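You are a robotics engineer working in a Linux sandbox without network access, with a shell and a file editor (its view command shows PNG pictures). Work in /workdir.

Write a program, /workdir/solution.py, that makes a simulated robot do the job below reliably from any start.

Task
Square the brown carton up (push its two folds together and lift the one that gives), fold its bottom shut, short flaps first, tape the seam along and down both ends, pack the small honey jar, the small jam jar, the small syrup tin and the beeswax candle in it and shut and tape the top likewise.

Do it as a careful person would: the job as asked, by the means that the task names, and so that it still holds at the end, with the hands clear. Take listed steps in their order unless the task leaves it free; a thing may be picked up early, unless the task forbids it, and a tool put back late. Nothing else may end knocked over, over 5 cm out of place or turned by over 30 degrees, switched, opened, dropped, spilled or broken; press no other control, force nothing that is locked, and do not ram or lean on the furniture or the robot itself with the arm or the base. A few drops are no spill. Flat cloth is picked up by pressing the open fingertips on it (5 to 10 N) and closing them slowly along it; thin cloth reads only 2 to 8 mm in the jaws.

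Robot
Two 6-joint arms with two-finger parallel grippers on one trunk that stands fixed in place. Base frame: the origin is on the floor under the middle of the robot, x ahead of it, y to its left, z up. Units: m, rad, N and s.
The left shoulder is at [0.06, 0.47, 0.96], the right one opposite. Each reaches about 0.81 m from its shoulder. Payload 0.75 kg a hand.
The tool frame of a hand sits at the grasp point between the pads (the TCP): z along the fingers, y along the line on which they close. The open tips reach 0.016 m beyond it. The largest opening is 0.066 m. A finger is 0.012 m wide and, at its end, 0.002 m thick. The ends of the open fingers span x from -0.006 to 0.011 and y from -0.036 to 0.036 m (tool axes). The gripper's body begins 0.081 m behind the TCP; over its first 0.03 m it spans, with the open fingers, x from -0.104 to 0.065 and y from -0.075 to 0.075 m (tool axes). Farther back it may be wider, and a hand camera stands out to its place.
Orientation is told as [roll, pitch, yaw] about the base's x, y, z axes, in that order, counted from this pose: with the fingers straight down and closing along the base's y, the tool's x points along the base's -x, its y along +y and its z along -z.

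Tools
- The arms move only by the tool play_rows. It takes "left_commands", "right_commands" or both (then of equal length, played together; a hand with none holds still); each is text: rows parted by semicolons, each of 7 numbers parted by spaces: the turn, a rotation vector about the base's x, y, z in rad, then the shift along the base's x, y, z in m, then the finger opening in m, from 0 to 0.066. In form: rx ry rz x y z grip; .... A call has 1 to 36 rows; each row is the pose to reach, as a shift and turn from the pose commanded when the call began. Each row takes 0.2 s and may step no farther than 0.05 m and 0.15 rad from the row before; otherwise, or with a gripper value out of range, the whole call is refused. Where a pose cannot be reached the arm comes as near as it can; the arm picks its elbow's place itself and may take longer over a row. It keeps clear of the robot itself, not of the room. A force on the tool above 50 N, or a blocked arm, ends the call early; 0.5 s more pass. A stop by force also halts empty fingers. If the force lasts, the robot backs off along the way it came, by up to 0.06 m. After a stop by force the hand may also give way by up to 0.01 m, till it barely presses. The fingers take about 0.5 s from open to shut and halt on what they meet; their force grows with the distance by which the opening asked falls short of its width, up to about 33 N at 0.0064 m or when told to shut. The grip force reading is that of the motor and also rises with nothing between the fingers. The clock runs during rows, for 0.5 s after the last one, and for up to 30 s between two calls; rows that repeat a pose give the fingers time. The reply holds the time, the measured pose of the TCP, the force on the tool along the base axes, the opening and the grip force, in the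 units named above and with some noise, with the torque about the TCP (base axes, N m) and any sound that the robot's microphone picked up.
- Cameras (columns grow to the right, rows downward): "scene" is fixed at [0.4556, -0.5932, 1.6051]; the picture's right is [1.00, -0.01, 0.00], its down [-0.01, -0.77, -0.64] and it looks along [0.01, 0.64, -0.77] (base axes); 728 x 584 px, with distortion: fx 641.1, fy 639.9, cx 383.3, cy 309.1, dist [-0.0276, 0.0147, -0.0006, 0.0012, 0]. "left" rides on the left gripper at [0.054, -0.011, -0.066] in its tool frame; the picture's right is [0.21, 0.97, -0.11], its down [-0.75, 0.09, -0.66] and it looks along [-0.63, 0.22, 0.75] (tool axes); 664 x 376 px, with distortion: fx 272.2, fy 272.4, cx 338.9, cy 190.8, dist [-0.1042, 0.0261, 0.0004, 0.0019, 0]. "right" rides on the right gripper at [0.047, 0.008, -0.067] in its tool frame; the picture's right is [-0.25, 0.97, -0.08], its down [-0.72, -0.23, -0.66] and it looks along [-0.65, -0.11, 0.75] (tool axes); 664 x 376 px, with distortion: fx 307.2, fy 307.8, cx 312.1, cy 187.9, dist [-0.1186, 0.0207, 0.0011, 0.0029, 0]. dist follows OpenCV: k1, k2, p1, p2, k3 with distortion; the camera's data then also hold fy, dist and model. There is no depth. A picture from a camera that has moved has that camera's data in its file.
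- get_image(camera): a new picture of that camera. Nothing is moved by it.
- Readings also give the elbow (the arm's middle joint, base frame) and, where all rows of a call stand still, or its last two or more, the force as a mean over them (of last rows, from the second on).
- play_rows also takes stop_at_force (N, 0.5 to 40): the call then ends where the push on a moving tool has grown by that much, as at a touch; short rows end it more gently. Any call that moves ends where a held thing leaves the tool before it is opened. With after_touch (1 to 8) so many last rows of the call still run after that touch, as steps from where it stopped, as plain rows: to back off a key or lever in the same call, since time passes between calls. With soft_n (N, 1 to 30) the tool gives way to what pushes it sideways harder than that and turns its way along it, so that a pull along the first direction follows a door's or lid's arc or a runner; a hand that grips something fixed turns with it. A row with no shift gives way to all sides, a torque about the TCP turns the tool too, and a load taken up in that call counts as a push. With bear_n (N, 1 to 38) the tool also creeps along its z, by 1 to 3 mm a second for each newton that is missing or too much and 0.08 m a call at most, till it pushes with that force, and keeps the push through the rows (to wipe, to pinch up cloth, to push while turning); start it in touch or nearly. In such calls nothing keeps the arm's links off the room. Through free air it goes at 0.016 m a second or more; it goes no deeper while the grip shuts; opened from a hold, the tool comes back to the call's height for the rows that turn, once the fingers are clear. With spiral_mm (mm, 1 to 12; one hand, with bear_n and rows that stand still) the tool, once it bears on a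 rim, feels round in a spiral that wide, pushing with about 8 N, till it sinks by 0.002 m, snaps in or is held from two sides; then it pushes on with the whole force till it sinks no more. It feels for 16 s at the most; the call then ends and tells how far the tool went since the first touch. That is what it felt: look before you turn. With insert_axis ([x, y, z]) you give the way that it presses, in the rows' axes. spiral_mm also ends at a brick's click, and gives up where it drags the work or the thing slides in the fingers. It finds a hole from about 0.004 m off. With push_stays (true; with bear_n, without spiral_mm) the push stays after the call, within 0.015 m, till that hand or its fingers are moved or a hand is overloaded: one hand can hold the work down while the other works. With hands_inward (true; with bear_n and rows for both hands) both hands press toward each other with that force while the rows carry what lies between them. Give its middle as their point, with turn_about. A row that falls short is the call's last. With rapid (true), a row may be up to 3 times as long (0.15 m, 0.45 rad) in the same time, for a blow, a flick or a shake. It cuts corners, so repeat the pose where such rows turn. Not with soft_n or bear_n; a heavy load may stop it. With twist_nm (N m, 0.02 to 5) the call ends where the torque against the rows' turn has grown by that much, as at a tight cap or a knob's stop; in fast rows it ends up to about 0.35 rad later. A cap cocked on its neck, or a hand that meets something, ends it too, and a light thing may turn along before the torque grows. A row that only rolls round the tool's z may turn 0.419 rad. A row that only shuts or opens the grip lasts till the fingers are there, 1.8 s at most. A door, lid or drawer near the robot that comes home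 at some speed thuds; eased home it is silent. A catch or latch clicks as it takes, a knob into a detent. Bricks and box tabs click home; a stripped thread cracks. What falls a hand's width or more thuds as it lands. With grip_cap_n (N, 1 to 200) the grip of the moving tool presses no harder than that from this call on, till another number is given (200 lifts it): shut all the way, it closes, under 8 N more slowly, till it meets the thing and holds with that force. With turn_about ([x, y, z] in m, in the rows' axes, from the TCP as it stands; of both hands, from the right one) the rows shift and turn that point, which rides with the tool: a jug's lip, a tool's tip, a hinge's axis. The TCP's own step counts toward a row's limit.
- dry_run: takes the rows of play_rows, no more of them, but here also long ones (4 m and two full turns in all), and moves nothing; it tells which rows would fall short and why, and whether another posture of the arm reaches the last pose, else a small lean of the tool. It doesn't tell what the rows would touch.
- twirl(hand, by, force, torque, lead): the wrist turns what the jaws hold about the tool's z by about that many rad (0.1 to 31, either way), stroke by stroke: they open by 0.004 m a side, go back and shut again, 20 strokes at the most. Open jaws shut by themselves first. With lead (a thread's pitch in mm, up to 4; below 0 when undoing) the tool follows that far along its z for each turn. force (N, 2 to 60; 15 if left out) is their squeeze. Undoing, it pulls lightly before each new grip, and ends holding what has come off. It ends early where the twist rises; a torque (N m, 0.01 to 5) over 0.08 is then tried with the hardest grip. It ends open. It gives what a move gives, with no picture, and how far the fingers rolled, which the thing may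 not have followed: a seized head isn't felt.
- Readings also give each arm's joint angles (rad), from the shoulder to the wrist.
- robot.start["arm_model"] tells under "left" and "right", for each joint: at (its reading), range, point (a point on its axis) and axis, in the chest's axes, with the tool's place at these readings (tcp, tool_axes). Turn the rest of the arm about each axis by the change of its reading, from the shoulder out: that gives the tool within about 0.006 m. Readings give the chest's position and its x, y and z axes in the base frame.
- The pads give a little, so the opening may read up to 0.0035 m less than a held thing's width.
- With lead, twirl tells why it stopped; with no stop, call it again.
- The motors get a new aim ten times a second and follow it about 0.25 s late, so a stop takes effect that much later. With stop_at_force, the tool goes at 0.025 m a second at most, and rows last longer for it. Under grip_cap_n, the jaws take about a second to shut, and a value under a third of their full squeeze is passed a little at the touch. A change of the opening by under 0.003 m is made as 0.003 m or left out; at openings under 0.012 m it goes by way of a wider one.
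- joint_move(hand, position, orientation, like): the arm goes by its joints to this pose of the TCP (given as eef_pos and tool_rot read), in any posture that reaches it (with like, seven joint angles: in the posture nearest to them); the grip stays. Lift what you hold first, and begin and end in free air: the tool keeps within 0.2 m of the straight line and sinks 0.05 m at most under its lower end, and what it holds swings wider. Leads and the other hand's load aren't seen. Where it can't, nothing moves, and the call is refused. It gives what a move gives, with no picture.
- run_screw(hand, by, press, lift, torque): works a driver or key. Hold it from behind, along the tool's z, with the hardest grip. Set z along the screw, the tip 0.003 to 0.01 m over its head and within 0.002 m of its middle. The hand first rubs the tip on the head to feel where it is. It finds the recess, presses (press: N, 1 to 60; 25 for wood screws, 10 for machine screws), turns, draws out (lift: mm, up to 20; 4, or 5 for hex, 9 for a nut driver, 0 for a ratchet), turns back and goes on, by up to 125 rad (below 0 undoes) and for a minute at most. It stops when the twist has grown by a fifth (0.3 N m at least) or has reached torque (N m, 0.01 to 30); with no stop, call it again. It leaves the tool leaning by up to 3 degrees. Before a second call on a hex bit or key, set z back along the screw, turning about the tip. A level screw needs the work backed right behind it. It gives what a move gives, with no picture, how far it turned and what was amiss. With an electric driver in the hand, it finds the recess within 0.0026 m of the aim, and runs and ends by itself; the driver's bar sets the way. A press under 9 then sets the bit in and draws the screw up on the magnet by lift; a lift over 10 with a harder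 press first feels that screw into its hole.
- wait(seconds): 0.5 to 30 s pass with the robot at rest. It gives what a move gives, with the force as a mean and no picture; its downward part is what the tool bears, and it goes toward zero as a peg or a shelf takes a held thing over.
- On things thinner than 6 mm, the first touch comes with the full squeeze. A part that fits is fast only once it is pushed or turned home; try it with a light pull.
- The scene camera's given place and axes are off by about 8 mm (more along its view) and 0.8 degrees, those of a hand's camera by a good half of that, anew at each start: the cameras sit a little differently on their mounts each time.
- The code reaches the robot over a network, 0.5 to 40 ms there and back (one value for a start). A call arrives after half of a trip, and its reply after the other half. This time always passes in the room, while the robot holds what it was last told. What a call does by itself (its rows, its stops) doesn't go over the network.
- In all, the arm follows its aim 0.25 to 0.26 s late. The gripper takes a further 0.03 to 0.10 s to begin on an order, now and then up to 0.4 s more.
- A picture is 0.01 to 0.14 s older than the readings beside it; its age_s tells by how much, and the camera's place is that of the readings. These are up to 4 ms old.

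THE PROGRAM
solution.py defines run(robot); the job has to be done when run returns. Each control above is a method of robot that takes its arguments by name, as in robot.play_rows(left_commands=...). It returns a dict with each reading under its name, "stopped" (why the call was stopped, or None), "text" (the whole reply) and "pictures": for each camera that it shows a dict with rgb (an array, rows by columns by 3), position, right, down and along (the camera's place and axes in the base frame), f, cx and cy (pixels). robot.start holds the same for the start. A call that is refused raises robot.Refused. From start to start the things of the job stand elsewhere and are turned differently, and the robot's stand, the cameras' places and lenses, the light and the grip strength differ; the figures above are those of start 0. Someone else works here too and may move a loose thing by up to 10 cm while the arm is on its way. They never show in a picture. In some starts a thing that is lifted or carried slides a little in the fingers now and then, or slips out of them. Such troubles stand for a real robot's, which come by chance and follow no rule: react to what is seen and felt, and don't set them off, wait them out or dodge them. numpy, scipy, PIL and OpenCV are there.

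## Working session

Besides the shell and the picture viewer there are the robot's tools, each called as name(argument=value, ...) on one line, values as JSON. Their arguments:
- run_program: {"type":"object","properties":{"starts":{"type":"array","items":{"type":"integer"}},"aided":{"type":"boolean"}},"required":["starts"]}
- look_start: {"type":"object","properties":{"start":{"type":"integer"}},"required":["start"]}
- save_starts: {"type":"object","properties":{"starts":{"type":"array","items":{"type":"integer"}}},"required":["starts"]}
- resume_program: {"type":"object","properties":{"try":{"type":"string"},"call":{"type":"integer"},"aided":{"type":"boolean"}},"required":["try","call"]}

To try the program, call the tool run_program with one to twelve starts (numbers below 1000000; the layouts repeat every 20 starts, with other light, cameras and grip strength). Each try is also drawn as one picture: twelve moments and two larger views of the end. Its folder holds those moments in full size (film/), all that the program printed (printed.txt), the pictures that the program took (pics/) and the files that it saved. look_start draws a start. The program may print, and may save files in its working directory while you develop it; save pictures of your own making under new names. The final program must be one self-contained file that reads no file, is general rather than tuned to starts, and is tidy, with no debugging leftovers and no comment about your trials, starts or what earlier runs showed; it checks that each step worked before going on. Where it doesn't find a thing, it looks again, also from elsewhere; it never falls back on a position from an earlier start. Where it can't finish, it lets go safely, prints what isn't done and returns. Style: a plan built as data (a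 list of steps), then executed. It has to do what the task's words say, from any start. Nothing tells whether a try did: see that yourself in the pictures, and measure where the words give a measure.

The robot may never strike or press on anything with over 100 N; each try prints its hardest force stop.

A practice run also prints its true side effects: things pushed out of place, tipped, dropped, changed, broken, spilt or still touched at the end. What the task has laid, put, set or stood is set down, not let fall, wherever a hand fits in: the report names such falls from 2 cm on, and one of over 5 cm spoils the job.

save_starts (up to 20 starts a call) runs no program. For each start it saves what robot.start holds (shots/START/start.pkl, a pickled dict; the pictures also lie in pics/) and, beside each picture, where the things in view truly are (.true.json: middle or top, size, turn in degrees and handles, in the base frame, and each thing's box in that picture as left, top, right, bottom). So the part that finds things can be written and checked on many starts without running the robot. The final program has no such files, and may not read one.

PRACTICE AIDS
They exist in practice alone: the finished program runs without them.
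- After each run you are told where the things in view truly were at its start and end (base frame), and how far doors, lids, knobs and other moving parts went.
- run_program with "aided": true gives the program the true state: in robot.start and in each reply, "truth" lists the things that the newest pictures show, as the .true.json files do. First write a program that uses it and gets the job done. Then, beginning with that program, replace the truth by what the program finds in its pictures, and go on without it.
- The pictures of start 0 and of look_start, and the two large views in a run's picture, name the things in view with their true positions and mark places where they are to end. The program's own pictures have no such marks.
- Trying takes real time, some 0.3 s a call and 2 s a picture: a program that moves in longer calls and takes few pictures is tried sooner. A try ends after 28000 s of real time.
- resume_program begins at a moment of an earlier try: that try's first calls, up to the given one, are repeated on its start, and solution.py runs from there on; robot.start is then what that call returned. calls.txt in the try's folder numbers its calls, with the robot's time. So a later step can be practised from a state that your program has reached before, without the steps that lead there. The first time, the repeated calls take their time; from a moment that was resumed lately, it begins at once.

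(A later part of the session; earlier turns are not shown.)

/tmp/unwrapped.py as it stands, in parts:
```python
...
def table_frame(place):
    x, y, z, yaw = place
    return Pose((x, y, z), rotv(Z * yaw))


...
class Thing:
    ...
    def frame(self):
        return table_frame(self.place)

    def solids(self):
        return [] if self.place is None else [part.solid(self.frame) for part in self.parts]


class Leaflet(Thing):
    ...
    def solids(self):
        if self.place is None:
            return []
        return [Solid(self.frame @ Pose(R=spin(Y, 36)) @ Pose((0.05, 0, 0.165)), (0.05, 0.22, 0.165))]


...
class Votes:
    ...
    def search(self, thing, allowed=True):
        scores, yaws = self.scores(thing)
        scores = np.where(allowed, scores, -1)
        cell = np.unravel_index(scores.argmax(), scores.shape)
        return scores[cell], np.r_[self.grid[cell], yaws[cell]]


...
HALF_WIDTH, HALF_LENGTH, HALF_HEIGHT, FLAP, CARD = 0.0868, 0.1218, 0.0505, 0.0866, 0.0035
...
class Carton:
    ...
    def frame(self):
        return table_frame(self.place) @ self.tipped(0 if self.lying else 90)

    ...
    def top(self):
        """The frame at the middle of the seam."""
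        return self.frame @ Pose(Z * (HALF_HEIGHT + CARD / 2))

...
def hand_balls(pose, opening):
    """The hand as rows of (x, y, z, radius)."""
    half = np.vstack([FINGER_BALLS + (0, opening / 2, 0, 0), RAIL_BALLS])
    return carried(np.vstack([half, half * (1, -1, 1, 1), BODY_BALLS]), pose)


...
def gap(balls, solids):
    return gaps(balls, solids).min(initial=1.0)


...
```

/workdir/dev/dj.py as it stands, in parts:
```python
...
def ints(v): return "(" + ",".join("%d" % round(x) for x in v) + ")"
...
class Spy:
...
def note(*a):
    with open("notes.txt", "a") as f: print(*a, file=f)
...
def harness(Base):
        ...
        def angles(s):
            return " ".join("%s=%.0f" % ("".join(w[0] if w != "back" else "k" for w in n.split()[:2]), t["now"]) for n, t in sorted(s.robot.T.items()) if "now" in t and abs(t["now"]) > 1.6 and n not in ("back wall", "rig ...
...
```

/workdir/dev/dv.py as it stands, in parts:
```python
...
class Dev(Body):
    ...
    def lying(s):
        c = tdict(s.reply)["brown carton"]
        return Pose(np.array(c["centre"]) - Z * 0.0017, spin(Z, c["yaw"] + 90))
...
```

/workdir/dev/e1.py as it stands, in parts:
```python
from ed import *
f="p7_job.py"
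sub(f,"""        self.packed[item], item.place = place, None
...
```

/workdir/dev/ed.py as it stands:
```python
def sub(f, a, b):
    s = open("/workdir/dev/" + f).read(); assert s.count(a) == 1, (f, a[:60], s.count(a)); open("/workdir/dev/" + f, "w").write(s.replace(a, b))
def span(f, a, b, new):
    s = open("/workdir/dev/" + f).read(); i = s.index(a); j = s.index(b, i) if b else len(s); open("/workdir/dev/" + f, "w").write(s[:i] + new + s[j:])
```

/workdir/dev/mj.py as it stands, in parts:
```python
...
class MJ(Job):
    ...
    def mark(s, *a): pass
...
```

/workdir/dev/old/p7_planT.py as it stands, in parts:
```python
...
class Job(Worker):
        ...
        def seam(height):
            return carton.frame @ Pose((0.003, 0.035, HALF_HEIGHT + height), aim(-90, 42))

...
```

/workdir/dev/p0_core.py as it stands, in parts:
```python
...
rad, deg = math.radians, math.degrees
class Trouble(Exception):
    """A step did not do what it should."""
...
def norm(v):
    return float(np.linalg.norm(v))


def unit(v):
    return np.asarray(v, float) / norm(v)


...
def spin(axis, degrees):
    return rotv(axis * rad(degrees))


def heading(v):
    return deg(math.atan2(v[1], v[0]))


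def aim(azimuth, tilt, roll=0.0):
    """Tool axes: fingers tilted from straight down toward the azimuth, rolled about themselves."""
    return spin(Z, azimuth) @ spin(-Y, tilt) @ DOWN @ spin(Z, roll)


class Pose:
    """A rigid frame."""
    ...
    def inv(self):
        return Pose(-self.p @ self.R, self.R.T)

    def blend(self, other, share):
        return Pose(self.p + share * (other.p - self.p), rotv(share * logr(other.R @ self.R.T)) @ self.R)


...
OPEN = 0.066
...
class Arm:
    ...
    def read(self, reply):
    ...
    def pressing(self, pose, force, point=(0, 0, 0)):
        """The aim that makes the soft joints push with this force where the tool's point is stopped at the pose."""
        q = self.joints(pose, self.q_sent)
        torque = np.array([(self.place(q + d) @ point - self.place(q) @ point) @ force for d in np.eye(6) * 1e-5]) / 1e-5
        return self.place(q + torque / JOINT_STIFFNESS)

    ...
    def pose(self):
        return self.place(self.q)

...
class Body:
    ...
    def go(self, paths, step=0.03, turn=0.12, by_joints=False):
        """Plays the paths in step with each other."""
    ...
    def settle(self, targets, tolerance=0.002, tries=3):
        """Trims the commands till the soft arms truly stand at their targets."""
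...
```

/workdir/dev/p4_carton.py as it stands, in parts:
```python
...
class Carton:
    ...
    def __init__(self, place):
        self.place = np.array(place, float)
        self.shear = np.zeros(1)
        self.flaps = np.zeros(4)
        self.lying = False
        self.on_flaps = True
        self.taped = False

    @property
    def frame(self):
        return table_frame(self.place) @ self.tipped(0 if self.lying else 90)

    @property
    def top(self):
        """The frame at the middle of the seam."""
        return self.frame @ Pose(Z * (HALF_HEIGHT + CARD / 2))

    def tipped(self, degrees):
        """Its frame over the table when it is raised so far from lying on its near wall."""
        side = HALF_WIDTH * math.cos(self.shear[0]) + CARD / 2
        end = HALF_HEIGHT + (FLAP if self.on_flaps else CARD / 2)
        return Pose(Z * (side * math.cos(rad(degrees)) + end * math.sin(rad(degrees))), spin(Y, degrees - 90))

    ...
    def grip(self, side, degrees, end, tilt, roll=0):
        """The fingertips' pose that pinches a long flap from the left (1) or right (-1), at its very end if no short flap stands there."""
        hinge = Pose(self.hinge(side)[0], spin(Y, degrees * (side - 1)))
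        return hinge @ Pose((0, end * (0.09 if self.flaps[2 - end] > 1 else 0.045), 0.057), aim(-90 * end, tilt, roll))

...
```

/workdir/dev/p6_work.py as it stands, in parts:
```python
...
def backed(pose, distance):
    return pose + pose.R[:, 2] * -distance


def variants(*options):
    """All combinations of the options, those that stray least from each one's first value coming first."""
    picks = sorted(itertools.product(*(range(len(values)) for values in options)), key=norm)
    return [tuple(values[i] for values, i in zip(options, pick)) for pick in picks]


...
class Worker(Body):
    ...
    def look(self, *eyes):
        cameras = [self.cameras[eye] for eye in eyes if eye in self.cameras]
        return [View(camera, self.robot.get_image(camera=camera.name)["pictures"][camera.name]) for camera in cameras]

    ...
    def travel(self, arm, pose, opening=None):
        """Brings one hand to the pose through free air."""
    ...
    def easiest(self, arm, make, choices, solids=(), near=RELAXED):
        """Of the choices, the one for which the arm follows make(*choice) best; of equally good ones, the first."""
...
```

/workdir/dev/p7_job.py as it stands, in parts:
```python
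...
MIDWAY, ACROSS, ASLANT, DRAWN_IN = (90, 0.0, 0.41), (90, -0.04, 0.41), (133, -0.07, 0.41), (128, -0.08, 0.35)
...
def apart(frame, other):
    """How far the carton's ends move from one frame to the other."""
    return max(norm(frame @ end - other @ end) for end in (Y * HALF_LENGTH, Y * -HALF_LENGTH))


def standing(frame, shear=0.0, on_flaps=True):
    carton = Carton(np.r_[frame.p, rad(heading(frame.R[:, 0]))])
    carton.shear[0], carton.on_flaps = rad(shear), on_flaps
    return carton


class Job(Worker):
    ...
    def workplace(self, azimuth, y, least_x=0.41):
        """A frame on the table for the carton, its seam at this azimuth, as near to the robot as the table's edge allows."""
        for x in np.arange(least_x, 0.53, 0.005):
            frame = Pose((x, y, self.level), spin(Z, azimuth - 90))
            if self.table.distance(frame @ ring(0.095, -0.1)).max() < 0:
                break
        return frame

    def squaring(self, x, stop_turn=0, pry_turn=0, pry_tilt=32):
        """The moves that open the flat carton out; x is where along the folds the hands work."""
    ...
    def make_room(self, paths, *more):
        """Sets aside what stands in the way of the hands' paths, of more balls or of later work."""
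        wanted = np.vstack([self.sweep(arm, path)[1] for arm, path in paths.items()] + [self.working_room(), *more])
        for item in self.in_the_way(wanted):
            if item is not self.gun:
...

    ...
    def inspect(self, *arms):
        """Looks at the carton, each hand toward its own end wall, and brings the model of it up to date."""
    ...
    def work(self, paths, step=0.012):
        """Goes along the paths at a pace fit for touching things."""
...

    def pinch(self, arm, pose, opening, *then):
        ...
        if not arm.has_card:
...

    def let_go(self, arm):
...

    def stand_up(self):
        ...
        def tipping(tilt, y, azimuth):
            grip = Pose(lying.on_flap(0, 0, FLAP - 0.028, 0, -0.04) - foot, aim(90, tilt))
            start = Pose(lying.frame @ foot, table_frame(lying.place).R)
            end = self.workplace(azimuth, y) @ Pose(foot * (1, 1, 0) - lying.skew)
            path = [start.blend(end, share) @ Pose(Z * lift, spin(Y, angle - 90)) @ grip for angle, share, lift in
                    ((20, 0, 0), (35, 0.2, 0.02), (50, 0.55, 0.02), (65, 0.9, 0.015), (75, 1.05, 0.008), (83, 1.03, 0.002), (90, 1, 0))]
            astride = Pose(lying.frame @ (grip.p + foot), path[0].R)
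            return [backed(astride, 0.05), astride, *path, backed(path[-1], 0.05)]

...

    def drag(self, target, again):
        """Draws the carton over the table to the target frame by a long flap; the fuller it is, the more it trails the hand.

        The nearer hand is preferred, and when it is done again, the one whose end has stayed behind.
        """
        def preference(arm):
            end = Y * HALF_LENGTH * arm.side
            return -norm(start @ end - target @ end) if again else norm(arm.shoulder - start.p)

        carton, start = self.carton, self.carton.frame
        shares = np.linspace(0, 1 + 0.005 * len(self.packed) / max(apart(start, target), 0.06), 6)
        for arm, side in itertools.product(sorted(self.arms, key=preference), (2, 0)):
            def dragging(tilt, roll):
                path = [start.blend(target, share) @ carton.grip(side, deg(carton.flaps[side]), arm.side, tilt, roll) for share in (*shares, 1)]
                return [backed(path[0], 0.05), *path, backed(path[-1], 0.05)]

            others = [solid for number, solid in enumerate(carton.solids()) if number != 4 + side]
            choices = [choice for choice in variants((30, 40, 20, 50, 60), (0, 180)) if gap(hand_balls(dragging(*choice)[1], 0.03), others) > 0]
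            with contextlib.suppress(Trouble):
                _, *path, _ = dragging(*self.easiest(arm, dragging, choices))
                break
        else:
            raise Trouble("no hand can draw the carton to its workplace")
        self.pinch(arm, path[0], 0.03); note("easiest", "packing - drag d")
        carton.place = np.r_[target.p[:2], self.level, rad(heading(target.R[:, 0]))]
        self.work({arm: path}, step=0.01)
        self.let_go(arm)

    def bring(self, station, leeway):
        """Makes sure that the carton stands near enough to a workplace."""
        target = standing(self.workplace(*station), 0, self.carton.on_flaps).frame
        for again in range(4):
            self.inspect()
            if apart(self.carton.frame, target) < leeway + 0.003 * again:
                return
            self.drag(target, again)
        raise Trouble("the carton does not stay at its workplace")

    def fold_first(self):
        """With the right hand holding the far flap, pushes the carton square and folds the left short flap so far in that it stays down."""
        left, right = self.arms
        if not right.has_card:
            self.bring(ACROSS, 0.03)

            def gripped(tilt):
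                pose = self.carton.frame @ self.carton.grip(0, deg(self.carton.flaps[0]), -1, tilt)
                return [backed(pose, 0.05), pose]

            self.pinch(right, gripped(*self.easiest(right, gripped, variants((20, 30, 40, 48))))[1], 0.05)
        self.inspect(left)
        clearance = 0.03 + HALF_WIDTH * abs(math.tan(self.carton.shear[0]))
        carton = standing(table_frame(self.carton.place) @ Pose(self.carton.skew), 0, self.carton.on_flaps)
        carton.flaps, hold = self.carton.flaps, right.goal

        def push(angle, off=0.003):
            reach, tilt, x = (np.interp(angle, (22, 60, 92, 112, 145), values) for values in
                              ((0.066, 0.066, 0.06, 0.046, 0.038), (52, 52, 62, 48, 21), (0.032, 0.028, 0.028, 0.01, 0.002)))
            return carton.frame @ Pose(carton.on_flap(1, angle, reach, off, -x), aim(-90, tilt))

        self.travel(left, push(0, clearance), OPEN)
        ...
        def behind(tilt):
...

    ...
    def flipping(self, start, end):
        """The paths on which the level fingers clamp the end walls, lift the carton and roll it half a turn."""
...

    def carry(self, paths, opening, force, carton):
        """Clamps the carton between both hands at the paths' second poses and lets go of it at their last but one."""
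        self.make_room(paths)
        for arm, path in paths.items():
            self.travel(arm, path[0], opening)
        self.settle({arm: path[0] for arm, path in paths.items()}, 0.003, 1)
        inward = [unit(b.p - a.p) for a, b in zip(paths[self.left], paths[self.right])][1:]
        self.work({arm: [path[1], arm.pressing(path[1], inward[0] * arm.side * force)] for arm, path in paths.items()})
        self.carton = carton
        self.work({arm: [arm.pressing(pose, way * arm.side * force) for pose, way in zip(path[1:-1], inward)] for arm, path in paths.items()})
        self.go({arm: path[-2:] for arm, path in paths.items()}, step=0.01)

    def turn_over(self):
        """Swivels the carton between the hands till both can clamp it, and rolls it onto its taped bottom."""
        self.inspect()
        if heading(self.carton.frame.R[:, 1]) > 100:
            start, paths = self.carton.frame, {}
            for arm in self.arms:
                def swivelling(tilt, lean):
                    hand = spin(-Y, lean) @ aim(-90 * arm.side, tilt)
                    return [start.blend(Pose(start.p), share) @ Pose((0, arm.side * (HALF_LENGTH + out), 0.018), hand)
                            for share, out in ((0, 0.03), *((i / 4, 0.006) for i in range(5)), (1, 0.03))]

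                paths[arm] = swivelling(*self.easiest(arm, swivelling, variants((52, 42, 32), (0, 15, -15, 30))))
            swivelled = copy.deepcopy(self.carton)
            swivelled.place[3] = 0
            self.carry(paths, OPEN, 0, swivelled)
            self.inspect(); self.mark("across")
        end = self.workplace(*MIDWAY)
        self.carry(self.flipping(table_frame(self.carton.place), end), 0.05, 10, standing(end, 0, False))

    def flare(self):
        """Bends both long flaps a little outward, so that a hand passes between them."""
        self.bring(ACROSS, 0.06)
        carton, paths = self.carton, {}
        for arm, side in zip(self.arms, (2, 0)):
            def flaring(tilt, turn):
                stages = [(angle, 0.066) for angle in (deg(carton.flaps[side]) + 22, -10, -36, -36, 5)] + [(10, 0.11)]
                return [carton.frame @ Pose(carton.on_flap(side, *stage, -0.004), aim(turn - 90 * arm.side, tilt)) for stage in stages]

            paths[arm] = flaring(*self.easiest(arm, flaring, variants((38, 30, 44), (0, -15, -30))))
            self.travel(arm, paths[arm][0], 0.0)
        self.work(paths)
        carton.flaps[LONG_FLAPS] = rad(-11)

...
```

```bash
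cd /workdir/dev; grep -n "    def " p6_work.py | tr '\n' ' ' | sed 's/    def //g; s/(self[^)]*):/;/g'; echo; python3 - <<'E'
import re
s=open('p6_work.py').read()
for n in ('obstacles','travel','easiest','sweep','in_the_way','parking','set_aside'):
    m=re.search(r'    def '+n+r'\(.*?(?=\n    def |\n    # ---|\Z)',s,re.S); print(m.group(0))
E
cat m4; cat all.sh
```

```text
36:__init__; 47:other; 50:look; 54:obstacles; 59:take; 64:emptied; 68:way_to; 74:travel; 86:look_at; 99:survey; 130:find_flat(self, views, least, cameras=()): 142:find; 147:    share_out(order): 159:find_again; 170:sweep; 186:easiest(self, arm, make, choices, solids=(), near=RELAXED): 188:    cost(choice): 201:in_the_way; 204:toll; 213:stance_cost; 224:grasps; 231:pick; 265:heave; 267:    room(pose): 280:put; 293:release; 296:empty; 300:seek; 311:parking; 332:set_aside; 336:set_down; 
    def obstacles(self, *but):
        things = (*self.items, self.gun, self.leaflet, self.flat, self.carton)
        return ([STAND] + [self.table] * (self.table not in but)
                + [solid for thing in things if thing and thing not in but for solid in thing.solids()])

    def travel(self, arm, pose, opening=None):
        """Brings one hand to the pose through free air."""
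        opening = arm.grip if opening is None else opening
        way = self.way_to(arm, pose, opening)
        if way is None:
            raise Trouble(f"the {arm.name} hand finds no free way")
        path = [opening] * 2 * (opening < arm.grip) + [(arm.place(q), opening) for q in way]
        pace = 0.55 if arm in self.held else 1
        self.go({arm: path + path[-1:]}, by_joints=True, step=0.045 * pace, turn=0.14 * pace)
        if arm.adrift:
            self.swing(arm, pose, arm.q_sent)

    def easiest(self, arm, make, choices, solids=(), near=RELAXED):
        """Of the choices, the one for which the arm follows make(*choice) best; of equally good ones, the first."""
        def cost(choice):
            slack, balls = self.sweep(arm, make(*choice), near)
            nearest = gap(balls[balls[:, 3] > 0.017], solids)
            if slack < 0.02 or nearest < -0.004:
                return math.inf
            return self.toll(balls) + 8 * max(0, 0.2 - slack) + 100 * max(0, 0.01 - nearest)

        total, choice = min(((cost(choice) + number / len(choices) / 2, choice) for number, choice in enumerate(choices)), default=(math.inf, None))
        if total == math.inf:
            raise Trouble(f"the {arm.name} hand finds no way to do it")
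        note("easiest", make.__name__, choice, "%.1f" % total)
        return choice

    def sweep(self, arm, path, near=RELAXED):
        """How much slack the joints keep along the path, and the balls that the arm sweeps."""
        pose, q, opening, slack, balls = None, None, arm.grip, 1.0, []
        for point in path:
            end, opening = waypoint(point, pose, opening)
            count = 1 + int(pose is not None and max(norm(end.p - pose.p) / 0.025, norm(logr(end.R @ pose.R.T)) / 0.2))
            for share in np.arange(1, count + 1) / count:
                between = pose.blend(end, share) if pose else end
                last, q = q, arm.joints(between, near)
                slack = min(slack, ease(arm, between, near), 1 - np.abs(q - last).max() if pose else 1)
                balls.append(arm_balls(arm, q, opening))
            if slack < 0:
                break
            pose = end
        return slack, np.vstack(balls)

    def in_the_way(self, balls):
        return [thing for thing in (*self.items, self.gun) if gap(balls, thing.solids()) < 0.008]

    def parking(self, thing, wanted):
        """A grasp, and a frame on the table that leaves the wanted balls free."""
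        solids = self.obstacles(thing, self.table)
        grasps = self.grasps(thing)[:8]
        options = []
        for turn in (0, 30, -30, 60, -60, 90, -90):
            R = spin(Z, turn) @ thing.frame.R
            points = self.spots[:, None] + thing.balls[:, :3] @ R.T
            room, spare = (np.min([solid.distance(points.reshape(-1, 3)).reshape(points.shape[:2]) - thing.balls[:, 3] for solid in group], axis=(0, 2))
                           for group in (solids, [Balls(wanted[wanted[:, 2] - wanted[:, 3] < self.level + 0.1])]))
            way = np.linalg.norm(self.spots - thing.place[:3], axis=1)
            costs = way + abs(turn) / 1000 + 5 * (0.04 - room).clip(0) + 3 * (0.04 - spare).clip(0)
            options += [(costs[i], Pose(self.spots[i], R)) for i in np.flatnonzero((room > 0.015) & (spare > 0.022))]
        for _, frame in sorted(options, key=lambda option: option[0]):
            for _, arm, grip, width in grasps:
                pose = frame @ grip
                if (norm((pose.p - arm.shoulder)[:2]) < 0.62
                        and self.stance_cost(arm, pose, opening_for(width), solids) < 0.3):
                    return arm, grip, width, frame
        raise Trouble(f"there is no room to set the {thing.name} aside")

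    def set_aside(self, thing, wanted):
        arm, _, _, frame = self.pick(thing, lambda: self.parking(thing, wanted))
        self.set_down(arm, frame)

#!/bin/bash
/workdir/dev/m3 | sed 's/ dragd//g; s/ ([0-9]*,-\?[0-9]*,[0-9]*)[lr]//g'
ALL="square_up stand_up fold_first fold_long tape turn_over flare pack:a:0 pack:b:1 pack:c:2 pack:d:3 fold_first:top fold_long:top tape:top clear"
```

```bash
cd /workdir/dev; cat m3; cat > /tmp/g.py <<'E'
exec(open("/workdir/dev/w.py").read())
c=standing(Pose((0.42,0,0.735)),0,False)
for z in (0.018,0.03):
  for tilt in (62,52,46,42,32):
    out=[]
    for lean in (0,15,-15,30):
        B=hand_balls(c.frame@Pose((0,HALF_LENGTH+0.002,z),spin(-Y,lean)@aim(-90,tilt)),OPEN); big=B[B[:,3]>0.017]
        out.append("%.3f/%.3f"%(gap(big,c.solids()),(B[:,2]-B[:,3])[B[:,3]>0.012].min()-0.735))
    print(z,tilt,out)
E
python3 /tmp/g.py; ./m4 > /tmp/before.txt; cat /tmp/before.txt | cut -c1-200 | head -24
```

```text
#!/bin/bash
cd /workdir/dev; . ./all.sh; (V=1 python3 mj.py "$ALL" $(seq 0 9) > /tmp/a.txt 2>&1 & V=1 python3 mj.py "$ALL" $(seq 10 19) > /tmp/b.txt 2>&1; wait); cat /tmp/a.txt /tmp/b.txt | awk '/^    packing/{p=p" "$3 substr($4,1,1)} /^[0-9A-Z]/{if($2=="ok")printf "%s:%s; ",$1,p; else print "\n"substr($0,1,170),p; p=""}'
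0.018 62 ['0.044/0.049', '0.044/0.049', '0.044/0.049', '0.044/0.049']
0.018 52 ['0.030/0.067', '0.027/0.066', '0.027/0.066', '0.021/0.061']
0.018 46 ['0.021/0.078', '0.017/0.077', '0.017/0.077', '0.008/0.065']
0.018 42 ['0.017/0.085', '0.012/0.080', '0.012/0.080', '0.000/0.067']
0.018 32 ['0.012/0.097', '0.007/0.085', '0.007/0.085', '-0.011/0.071']
0.03 62 ['0.044/0.061', '0.044/0.061', '0.044/0.061', '0.044/0.061']
0.03 52 ['0.037/0.079', '0.034/0.078', '0.034/0.078', '0.026/0.073']
0.03 46 ['0.031/0.090', '0.027/0.089', '0.027/0.089', '0.015/0.077']
0.03 42 ['0.028/0.097', '0.023/0.092', '0.023/0.092', '0.009/0.079']
0.03 32 ['0.018/0.109', '0.018/0.097', '0.018/0.097', '0.000/0.083']
0: lift_gun:tap-18,lift_gunT:tap-18,run_wallT:stand-0,lay_tapeT:stand7; 1: lift_gun:tap-18,lift_gunT:tap-18,run_wallT:stand1,lay_tapeT:stand8; 2: lift_gun:tap-18,lift_gunT:tap-18,run_wallT:stand-0,lay
```

```bash
cd /workdir/dev; mkdir -p old/v115; cp p[0-9]_*.py old/v115/; cp /tmp/a.txt /tmp/a0.txt; cp /tmp/b.txt /tmp/b0.txt; cat > /tmp/e.py <<'E'
from ed import *
span("p7_job.py", "    def drag(self, target, again):", "    def bring(self, station, leeway):", '''    def carry(self, paths, opening, carton):
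        """Clamps the carton between both hands at the paths' second poses and lets go of it at their last but one."""
        self.make_room(paths)
        for arm, path in paths.items():
            self.travel(arm, path[0], opening)
        self.settle({arm: path[0] for arm, path in paths.items()}, 0.003, 1)
        pushes = [unit(b.p - a.p) * 10 for a, b in zip(paths[self.left], paths[self.right])][1:]
        self.work({arm: [path[1], arm.pressing(path[1], pushes[0] * arm.side)] for arm, path in paths.items()})
        self.carton = carton
        self.work({arm: [arm.pressing(pose, push * arm.side) for pose, push in zip(path[1:-1], pushes)] for arm, path in paths.items()})
        self.go({arm: path[-2:] for arm, path in paths.items()}, step=0.01)

    def slide(self, target):
        """Slides the carton between both hands to a frame on the table; they bear some of its weight."""
        start, height, paths = table_frame(self.carton.place), self.carton.top.p[2] - self.level - 0.026, {}
        stages = [(0, 0, 0.03), (0, 0, 0), *((share, 0.004, 0) for share in np.linspace(0, 1, 5)), (1, 0, 0), (1, 0, 0.03)]
        for arm in self.arms:
            def sliding(tilt, lean):
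                hand = spin(-Y, lean) @ aim(-90 * arm.side, tilt)
                return [start.blend(target, share) @ Pose((0, arm.side * (HALF_LENGTH + 0.002 + off), height + lift), hand) for share, lift, off in stages]

            paths[arm] = sliding(*self.easiest(arm, sliding, variants((48, 40, 32, 58), (0, 15, -15, 30))))
        moved = copy.deepcopy(self.carton)
        moved.place = standing(target).place; note("easiest", "packing - drag d")
        self.carry(paths, OPEN, moved)

''')
sub("p7_job.py", '''        target = standing(self.workplace(*station), 0, self.carton.on_flaps).frame
        for again in range(4):
            self.inspect()
            if apart(self.carton.frame, target) < leeway + 0.003 * again:
                return
            self.drag(target, again)
''', '''        target = self.workplace(*station)
        for again in range(4):
            self.inspect()
            if apart(table_frame(self.carton.place), target) < leeway + 0.003 * again:
                return
            self.slide(target)
''')
span("p7_job.py", "    def carry(self, paths, opening, force, carton):", "    def flare(self):", '''    def turn_over(self):
        """Swivels the carton till both hands can clamp it level, and rolls it onto its taped bottom."""
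        self.bring(ACROSS, 0.04); self.mark("across")
        end = self.workplace(*MIDWAY)
        self.carry(self.flipping(table_frame(self.carton.place), end), 0.05, standing(end, 0, False))

''')
E
PYTHONPATH=. python3 /tmp/e.py; grep -n "\.grip(" p7_job.py | cut -c1-150; ./m4 > /tmp/after.txt; cat /tmp/a.txt /tmp/b.txt | grep -E "^[0-9]+ " | cut -c1-150;  grep -c "picked" /tmp/a0.txt /tmp/b0.txt /tmp/a.txt /tmp/b.txt; sed 's/lift_gunT\?:tap-[0-9]*,\?//g; s/run_wallT:stand-\?[0-9]*,\?//g; s/lay_tapeT:stand[0-9]*,\?//g' /tmp/after.txt
```

```text
266:                pose = self.carton.frame @ self.carton.grip(0, deg(self.carton.flaps[0]), -1, tilt)
298:            return [frame @ carton.grip(0, angle, 1, tilt, 180) for angle in angles or (0, 25, 50, 74)]
0 ok 910s/23s hon(40,28)(38,44) jam(42,-26)(50,-36) can(57,-24)(58,-30) tap(64,-36)(64,-36) hon(38,43)(46,-7) jam(50,-36)(40,-11) syr(52,37)(45,6) can
1 ok 854s/20s jam(47,22)(58,32) syr(36,24)(32,36) can(49,-32)(56,-34) tap(51,-49)(51,-49) hon(30,-30)(44,-13) jam(57,32)(38,1) syr(32,36)(45,6) can(56
2 ok 855s/21s hon(53,17)(61,27) syr(36,23)(32,36) tap(37,-52)(37,-52) hon(60,27)(44,-7) jam(45,-40)(38,-11) syr(32,36)(45,6) can(29,-34)(38,-5) tap(37
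3 ok 872s/19s hon(55,-18)(58,-42) can(48,-19)(49,-45) tap(58,-31)(58,-31) hon(57,-42)(44,-13) jam(33,39)(38,1) syr(56,34)(45,6) can(48,-45)(38,-5) tap
4 ok 899s/23s hon(52,-23)(59,-28) syr(47,38)(55,44) can(35,-26)(35,-37) tap(48,-41)(48,-41) can(35,-38)(35,-40) hon(59,-29)(44,-13) jam(29,30)(38,1) s
5 ok 839s/18s jam(39,18)(50,33) syr(57,20)(61,24) tap(40,-54)(39,-54) hon(50,-43)(44,-13) jam(50,33)(38,1) syr(60,24)(45,6) can(27,-39)(38,-5) tap(39,
6 ok 855s/21s jam(53,-22)(49,-40) syr(41,32)(29,33) tap(59,-35)(59,-35) hon(68,-19)(44,-13) jam(48,-41)(38,-11) syr(29,33)(45,6) can(33,43)(38,7) tap(
7 ok 815s/17s hon(35,25)(29,26) jam(48,26)(58,30) tap(52,-48)(52,-48) hon(29,26)(44,-7) jam(57,30)(38,1) syr(30,-39)(45,-6) can(56,-29)(38,-5) tap(52,
8 ok 872s/18s hon(37,-32)(32,-39) syr(60,22)(59,38) tap(45,-45)(45,-45) hon(32,-39)(44,-13) jam(61,29)(38,1) syr(59,38)(45,6) can(60,-31)(38,-5) tap(4
9 ok 831s/19s hon(39,23)(50,35) jam(47,24)(59,33) syr(37,-34)(31,-42) tap(48,-53)(48,-53) hon(50,35)(44,-7) jam(59,33)(38,1) syr(30,-42)(45,-6) can(49
10 ok 845s/18s jam(33,31)(31,36) can(38,-32)(31,-36) tap(41,-48)(41,-48) hon(55,-33)(44,-13) jam(30,36)(38,1) syr(55,26)(45,6) can(30,-36)(38,-5) tap(
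11 ok 879s/22s hon(37,-36)(32,-40) syr(48,29)(50,33) can(44,16)(55,26) tap(39,-53)(39,-53) hon(32,-40)(44,-13) jam(64,-38)(38,-11) syr(50,33)(45,6) ca
12 ok 892s/20s hon(60,18)(62,23) syr(47,-34)(58,-37) tap(60,-52)(60,-52) hon(62,23)(48,-7) jam(68,-38)(42,-14) syr(57,-38)(48,-9) can(68,16)(62,24) ca
13 ok 852s/19s hon(37,-34)(31,-39) can(45,25)(49,36) tap(50,-50)(50,-51) hon(30,-39)(44,-13) jam(67,-36)(38,-11) syr(67,22)(45,6) can(48,36)(38,7) tap
14 ok 831s/19s syr(39,31)(32,38) tap(42,-42)(43,-43) hon(28,26)(44,-7) jam(54,-31)(38,-11) syr(32,38)(45,6) can(30,-29)(38,-5) tap(42,-43)(42,-43)
15 ok 877s/19s hon(36,-37)(34,-45) can(51,20)(58,26) tap(60,-53)(60,-53) hon(33,-45)(45,-13) jam(65,20)(40,1) syr(67,-30)(45,-6) can(57,26)(40,7) tap(
16 ok 862s/22s jam(44,-29)(34,-37) syr(35,28)(31,38) tap(56,-40)(56,-41) jam(33,-38)(31,-40) hon(71,-22)(44,-16) jam(30,-41)(38,-14) syr(30,38)(45,6) 
17 ok 845s/21s hon(54,20)(56,32) jam(36,-37)(38,-40) tap(54,-54)(54,-54) hon(56,32)(44,-7) jam(38,-41)(38,-11) syr(60,-34)(45,-6) can(63,21)(38,7) tap
18 ok 859s/22s jam(40,-38)(43,-43) can(41,34)(49,35) tap(58,-48)(58,-48) hon(64,28)(44,-7) jam(42,-43)(38,-11) syr(58,-30)(45,-6) can(48,35)(38,7) tap
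19 ok 870s/19s hon(47,24)(50,33) jam(54,16)(64,29) can(41,-32)(37,-40) tap(45,-52)(45,-52) hon(50,33)(44,-7) jam(63,29)(38,1) syr(56,-39)(45,-6) can(3
/tmp/a0.txt:0
/tmp/b0.txt:0
/tmp/a.txt:0
/tmp/b.txt:0
0: ; 1: ; 2: ; 3: ; 4: ; 5: ; 6: ; 7: ; 8: ; 9: ; 10: ; 11: ; 12: ; 13: ; 14: ; 15: ; 16: ; 17: ; 18: ; 19: ; 
```

```bash
cd /workdir; for f in "/tmp/a0.txt /tmp/b0.txt" "/tmp/a.txt /tmp/b.txt"; do cat $f | grep -E "^[0-9]+ " | awk '{printf "%d ", NF-3}'; echo; done; sed -n '/MARK tape call/,/MARK flare/p' runs/115_start814/notes.txt | cut -c1-150 | grep -v "^easiest"; n=$(grep "TEXT.*stopped" runs/115_start814/notes.txt | cut -d' ' -f2); awk -v n=$n '$2>=n-1 && $2<=n+1' runs/115_start814/trace.txt; echo; grep -B6 -A2 "TROUBLE" runs/115_start817/notes.txt | cut -c1-130; n=$(grep "TEXT.*stopped" runs/115_start817/notes.txt | cut -d' ' -f2); awk -v n=$n '$2>=n-3 && $2<=n' runs/115_start817/trace.txt | grep ^L
```

```text
10 9 8 8 10 8 8 8 9 9 8 10 9 8 7 8 9 9 8 10 
9 9 8 8 10 8 8 8 8 9 8 9 9 8 7 8 9 8 8 9 
MARK tape call 201 t=412.4
carry:2007 L(-1,129,16) e(-1,1,-2) F(2,9,1) R(0,-127,14) e(0,1,-4) F(17,-8,-3) 
carry:2009 L(0,129,16) e(0,1,-2) F(-9,7,0) R(1,-127,16) e(1,1,-2) F(10,2,-4) 
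fit 0.64
track moved24 (15,-2,0) yaw4 sh-1/-2 fl(90,90,90,90)/(90,90,90,90)
MARK across call 212 t=429.5
again 2 True jam jar 0.96
picked jam jar right w0.051 score 0.96 24.2
put jam jar (0,1,0)
TEXT 226 stopped in row 30 (right hand): the force on the tool passed its limit at 50 N (the readings are from after the stop); the commanded pose is 
TROUBLE turn the carton over [2029, 2004, 1211, 233, 271, 2256, 1189] the move was stopped in row 30 (right hand): the force on the tool passed its li
fit 0.63
track moved1 (0,1,0) yaw0 sh-1/-1 fl(90,90,90,90)/(90,90,90,90)
carry:2007 L(0,124,-27) e(5,6,-2) F(-4,14,-3) R(1,-126,-29) e(5,-10,-2) F(-8,-12,4) 
carry:2009 L(1,124,29) e(6,7,-3) F(-7,13,5) R(2,-124,27) e(6,-7,-5) F(-7,-14,6) 
fit 0.65
track moved3 (-2,-1,0) yaw-0 sh3/0 fl(-1,0,3,0)/(0,0,0,0)
MARK turn_over call 250 t=519.4
flare:2042 L(-63,-4,156) e(0,1,-2) F(-1,0,-6) R(62,5,154) e(-2,0,-4) F(-2,-2,-6) 
fit 0.66
track moved7 (-1,3,0) yaw3 sh2/3 fl(-11,0,-11,0)/(-11,0,-11,0)
MARK flare call 258 t=535.5
L 225 (413,86,843) (1,0,-4) q(-47,79,193,-203,127,-82) (0,1,-1,0,0,0) F(-6,4,5) w0.0496/0
R 225 (575,-313,822) (-2,1,-4) q(25,62,144,17,82,-58) (0,0,1,0,0,0) F(-2,0,-6) w0.0617/0
L 226 (413,86,843) (1,0,-4) q(-47,79,193,-203,127,-82) (0,1,-1,0,0,0) F(-1,0,1) w0.0496/0
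R 226 (436,-221,843) (14,-4,44) q(9,80,188,156,145,95) (-1,-10,0,2,2,11) F(3,-2,6) w0.0497/0
L 227 (415,86,840) (0,0,0) q(-47,80,192,-204,127,-82) (0,0,0,0,0,0) F(-1,0,1) w0.0496/0
R 227 (450,-225,887) (0,0,0) q(7,70,188,157,147,107) (0,0,0,0,0,0) F(3,-1,5) w0.0497/0

TEXT 175 heard: rip
roll (5,-134,-11) F(1,-6,-12)  g0
roll (6,-123,16) F(1,-2,-10)  g0
roll (7,-118,17) F(8,-6,-8)  g0
roll (7,-106,38) F(10,-3,-6)  g0
TEXT 179 heard: rip | stopped in row 5 (left hand): the force on the tool passed its limit at 50 N (the readings are from after th
TROUBLE tape the bottom [1970, 1935, 1908, 1883, 233, 271, 2256, 1189] the move was stopped in row 5 (left hand): the force on the
TEXT 185 heard: snap
hoisted 0.0000 (636,-634,935) F(-11,2,-6)  g0
L 176 (383,-34,871) (11,-18,55) q(-106,55,151,32,49,-49) (0,-6,-4,1,-4,2) F(13,-21,29) w0.0395/0
L 177 (383,-34,871) (11,-18,55) q(-106,55,151,32,49,-49) (0,-6,-4,1,-4,2) F(14,-21,29) w0.0395/0
L 178 (383,-34,871) (11,-18,55) q(-106,55,151,32,49,-49) (0,-6,-4,2,-5,1) F(13,-21,28) w0.0395/0
L 179 (383,-34,871) (10,-19,55) q(-106,55,151,32,49,-49) (0,-6,-3,3,-5,0) F(-1,-1,3) w0.0399/0
```

```bash
cd /workdir; cat > /tmp/dr.py <<'E'
import glob,re,numpy as np
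rows=[]
for f in sorted(glob.glob('/workdir/runs/*/notes.txt')):
    run=int(f.split('/')[-2][:3])
    if run<70: continue
    L=open(f).read().split('\n')
    i=next((i for i,l in enumerate(L) if l.startswith('MARK parked')),None)
    if i is None: continue
    T=[]
    for l in L[i+1:]:
        if l.startswith('touch'): T.append([np.linalg.norm(list(map(int,g.split(',')))) for g in re.findall(r'F\(([-\d,]+)\)',l)])
        elif not l.startswith('span'): break
    T=np.array(T); stop='stopped' in l
    if len(T)>=7: rows.append((T[:3,0].max(),T[:5,0].max(),T[6:,0].max(),T[:3,1].max(),f.split('/')[-2][:3]+'/'+f.split('start')[-1].split('/')[0],'STOP'*stop, sum('force on the tool' in x and x.startswith('TROUBLE') for x in L)))
rows.sort(reverse=True); print(len(rows), np.percentile([r[0] for r in rows],[10,50,90]))
for r in rows[:18]+[r for r in rows[18:] if r[5]]: print("%.0f %.0f | %.0f | R %.0f %s %s %d"%r)
E
python3 /tmp/dr.py
```

```text
21 [ 9.16515139 13.96424004 22.6715681 ]
27 39 | 27 | R 9 115/818  0
23 29 | 27 | R 10 115/810  0
23 28 | 28 | R 9 115/815 STOP 5
20 23 | 26 | R 8 107/709  0
20 20 | 28 | R 8 107/705  0
19 22 | 24 | R 9 115/813  5
16 16 | 26 | R 9 115/819  0
15 20 | 25 | R 9 107/714  0
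15 15 | 28 | R 10 107/701  0
14 16 | 30 | R 9 107/710  0
14 16 | 29 | R 8 107/615  0
14 14 | 29 | R 9 115/812  0
14 16 | 23 | R 8 115/817  1
13 17 | 28 | R 9 107/702  0
12 12 | 23 | R 9 115/814  1
10 10 | 26 | R 9 115/816  0
10 10 | 26 | R 8 107/719  0
9 9 | 27 | R 5 115/811  0
```

```bash
cd /workdir; grep "^touch\|^span" runs/115_start818/notes.txt | cut -c1-90; grep -h "^span" runs/1[01][0-9]*/notes.txt | awk '{print $4}' | sort -n | awk '{a[NR]=$1} END{print NR, a[1],a[2],a[3],a[4],a[5],a[int(NR/2)],a[NR]}'
```

```text
touch L(1,130,2) e(1,0,1) F(-9,8,10) R(1,-275,28) e(1,0,0) F(-4,-1,4) 
touch L(1,130,1) e(1,2,0) F(-11,12,14) R(0,-272,26) e(0,0,-1) F(-7,-3,4) 
touch L(1,130,1) e(1,4,1) F(-14,17,16) R(2,-268,28) e(2,0,0) F(-6,-2,2) 
touch L(1,130,1) e(1,6,1) F(-19,21,18) R(1,-265,28) e(1,-1,-1) F(-8,-3,4) 
touch L(2,130,1) e(2,8,1) F(-21,25,21) R(1,-262,27) e(1,-1,-1) F(-6,-3,3) 
touch L(3,122,1) e(4,5,-1) F(-9,12,8) R(0,-261,27) e(2,-5,-2) F(-6,-7,3) 
touch L(5,121,3) e(13,22,-8) F(-4,27,1) R(1,-262,26) e(9,-31,-9) F(-9,-26,4) 
touch L(4,121,4) e(13,22,-8) F(-4,24,0) R(2,-247,93) e(14,-31,0) F(-4,-24,3) 
span 0.4104 given 0.0086
touch L(1,123,2) e(3,7,-2) F(5,2,4) R(1,-188,162) e(6,-8,4) F(4,-4,-1) 
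56 0.0001 0.0071 0.0071 0.0072 0.0072 0.0087 0.0104
```

```bash
cd /workdir; for f in runs/1[01][0-9]*/notes.txt; do sed -n '/MARK tape call/,/MARK across/p' $f | grep "^track" | head -1 | awk '{print $3}' | tr -d '(' | cut -d, -f1; done | sort -n | tr '\n' ' '; cd dev; cp old/v115/p7_job.py p7_job.py; cat > /tmp/e.py <<'E'
from ed import *
span("p7_job.py", "    def carry(self, paths, opening, force, carton):", "    def flare(self):", '''    def turn_over(self):
        """Brings the carton to where both hands can clamp it, and rolls it onto its taped bottom."""
        place = self.workplace(*MIDWAY)
        self.inspect()
        if apart(self.carton.foot, place) > 0.04:
            self.slide(place)
            self.inspect(); self.mark("across")
        self.carry(self.flipping(self.carton.foot, place), 0.05, 10, standing(place, 0, False))

''')
span("p7_job.py", "    def drag(self, target, again):", "    def fold_first(self):", '''    def carry(self, paths, opening, force, carton):
        """Clamps the carton between both hands at the paths' second poses and lets go of it at their last but one."""
        self.make_room(paths)
        for arm, path in paths.items():
            self.travel(arm, path[0], opening)
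        self.settle({arm: path[0] for arm, path in paths.items()}, 0.003, 1)
        pushes = [unit(b.p - a.p) * force for a, b in zip(paths[self.left], paths[self.right])][1:]
        self.work({arm: [path[1], arm.pressing(path[1], pushes[0] * arm.side)] for arm, path in paths.items()})
        self.carton = carton
        self.work({arm: [arm.pressing(pose, push * arm.side) for pose, push in zip(path[1:-1], pushes)] for arm, path in paths.items()})
        self.go({arm: path[-2:] for arm, path in paths.items()}, step=0.01)

    def slide(self, target):
        """With a hand at each end wall, turns the carton like the target frame and then pushes it there along its seam."""
        start, paths = self.carton.foot, {}
        height = self.carton.top.p[2] - self.level - 0.028
        frames = [start.blend(Pose(start.p, target.R), share) for share in np.linspace(0, 1, 5)] + [target]
        for arm in self.arms:
            def sliding(tilt, lean):
                hand = spin(-Y, lean) @ aim(-90 * arm.side, tilt)
                return [frame @ Pose((0, arm.side * (HALF_LENGTH + off), height), hand)
                        for frame, off in ((start, 0.03), *((frame, 0.006) for frame in frames), (target, 0.03))]

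            paths[arm] = sliding(*self.easiest(arm, sliding, variants((50, 41, 32), (0, 15, -15, 30))))
        self.carry(paths, OPEN, 3 * len(self.packed), self.carton.moved(target))

    def drag(self, target, again):
        """Draws the carton over the table to the target frame by a long flap; the fuller it is, the more it trails the hand.

        The nearer hand is preferred, and when it is done again, the one whose end has stayed behind.
        """
        def preference(arm):
            end = Y * HALF_LENGTH * arm.side
            return -norm(start @ end - goal @ end) if again else norm(arm.shoulder - start.p)

        carton, start, goal = self.carton, self.carton.frame, self.carton.moved(target).frame
        shares = np.linspace(0, 1 + 0.005 * len(self.packed) / max(apart(start, goal), 0.06), 6)
        for arm, side in itertools.product(sorted(self.arms, key=preference), (2, 0)):
            def dragging(tilt, roll):
                path = [start.blend(goal, share) @ carton.grip(side, deg(carton.flaps[side]), arm.side, tilt, roll) for share in (*shares, 1)]
                return [backed(path[0], 0.05), *path, backed(path[-1], 0.05)]

            others = [solid for number, solid in enumerate(carton.solids()) if number != 4 + side]
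            choices = [choice for choice in variants((30, 40, 20, 50, 60), (0, 180)) if gap(hand_balls(dragging(*choice)[1], 0.03), others) > 0]
            with contextlib.suppress(Trouble):
                _, *path, _ = dragging(*self.easiest(arm, dragging, choices))
                break
        else:
            raise Trouble("no hand can draw the carton to its workplace")
        self.pinch(arm, path[0], 0.03); note("easiest", "packing - drag d")
        self.carton = carton.moved(target)
        self.work({arm: path}, step=0.01)
        self.let_go(arm)

    def bring(self, station, leeway):
        """Makes sure that the carton stands near enough to a workplace. Drawn along its seam it might tip, so that way it is slid."""
        target = self.workplace(*station)
        for again in range(4):
            self.inspect()
            way = apart(self.carton.foot, target)
            if way < leeway + 0.003 * again:
                return
            if abs((self.carton.foot.inv() @ target.p)[1]) > 0.8 * way:
                self.slide(target)
            else:
                self.drag(target, again)
        raise Trouble("the carton does not stay at its workplace")

''')
sub("p7_job.py", "standing(table_frame(self.carton.place) @ Pose(self.carton.skew)", "standing(self.carton.foot @ Pose(self.carton.skew)")
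sub("p7_job.py", "table_frame(lying.place).R", "lying.foot.R")
sub("p4_carton.py", '''    @property
    def frame(self):
        return table_frame(self.place) @ self.tipped(0 if self.lying else 90)
''', '''    def moved(self, foot):
        """A copy that stands at this frame on the table."""
        carton = copy.deepcopy(self)
        carton.place = np.r_[foot.p, rad(heading(foot.R[:, 0]))]
        return carton

    @property
    def foot(self):
        """The frame on the table under its middle."""
        return table_frame(self.place)

    @property
    def frame(self):
        return self.foot @ self.tipped(0 if self.lying else 90)
''')
E
PYTHONPATH=. python3 /tmp/e.py; grep -n "table_frame" p[4-8]_*.py | cut -c1-120; grep -n "foot" p7_job.py | cut -c1-140 | head -8
```

```text
-1 -1 -1 -1 -1 -1 -1 -1 -1 -1 -1 -1 -1 -1 0 0 0 0 0 0 0 0 0 0 0 0 0 moved13 moved14 moved14 moved15 moved16 moved19 moved20 moved22 moved26 moved4 moved40 moved7 moved8 moved9 1 1 1 3 7 11 14 15 18 20 20 23 p4_carton.py:37:        return table_frame(self.place)
191:        foot = lying.hinge(2)[0] - Z * (2 * HALF_HEIGHT + FLAP)
194:            grip = Pose(lying.on_flap(0, 0, FLAP - 0.028, 0, -0.04) - foot, aim(90, tilt))
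195:            start = Pose(lying.frame @ foot, lying.foot.R)
196:            end = self.workplace(azimuth, y) @ Pose(foot * (1, 1, 0) - lying.skew)
199:            astride = Pose(lying.frame @ (grip.p + foot), path[0].R)
237:        start, paths = self.carton.foot, {}
282:            way = apart(self.carton.foot, target)
285:            if abs((self.carton.foot.inv() @ target.p)[1]) > 0.8 * way:
```

```bash
cd /workdir/dev; PYTHONPATH=. python3 - <<'E'
from ed import *
sub("p7_job.py", "abs((self.carton.foot.inv() @ target.p)[1])", "abs((target.inv() @ self.carton.foot.p)[1])")
E
cat > x.py <<'E'
def run(robot):
    j = harness(Job)(robot); left, right = j.arms
    beats = j.squaring(0)
    for arm, [(pose, opening)] in beats["ready"].items(): j.travel(arm, pose, opening)
    def squeeze(beat, push):
        inward = {left: -j.flat.frame.R[:, 1], right: unit(beat[left][-1].p - beat[right][-1] @ (Y * -OPEN / 2))}
        j.go({arm: [arm.pressing(pose, (inward[arm] - Z * 0.18) * push) + Z * trims[arm] for pose in path + path[-1:]] for arm, path in beat.items()}, step=0.007)
        return norm(((left.pose.p - right.pose @ (Y * -OPEN / 2)) @ j.flat.frame.R)[1:])
    trims = {left: 0, right: 0}
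    squeeze(beats["down"], 0)
    for share in (0.25, 0.5, 0.75, 1):
        squeeze({arm: [beats["down"][arm][0].blend(beats["touch"][arm][0], share)] for arm in j.arms}, 0)
        for arm in j.arms: trims[arm] += 0.6 * (beats["touch"][arm][0].p[2] - arm.pose.p[2])
    for f in (4, 10, 14, 18, 22):
        try:
            s = squeeze(beats["touch"], f); R = []
            for _ in range(3): j.go({left: [left.goal] * 5}); R.append(ints(left.force) + ints((left.q - left.q_sent) * 1000))
            print(f, "%.4f" % s, *R)
            if f > 4:
                g = s - squeeze(beats["crack"], f); j.look("scene"); print("   given %.4f" % g, ints(left.force), j.angles()); squeeze(beats["touch"], f)
        except Trouble as t: print(f, str(t)[:50]); break
E
./mkx x.py
```

```text
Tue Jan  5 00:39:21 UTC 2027
```

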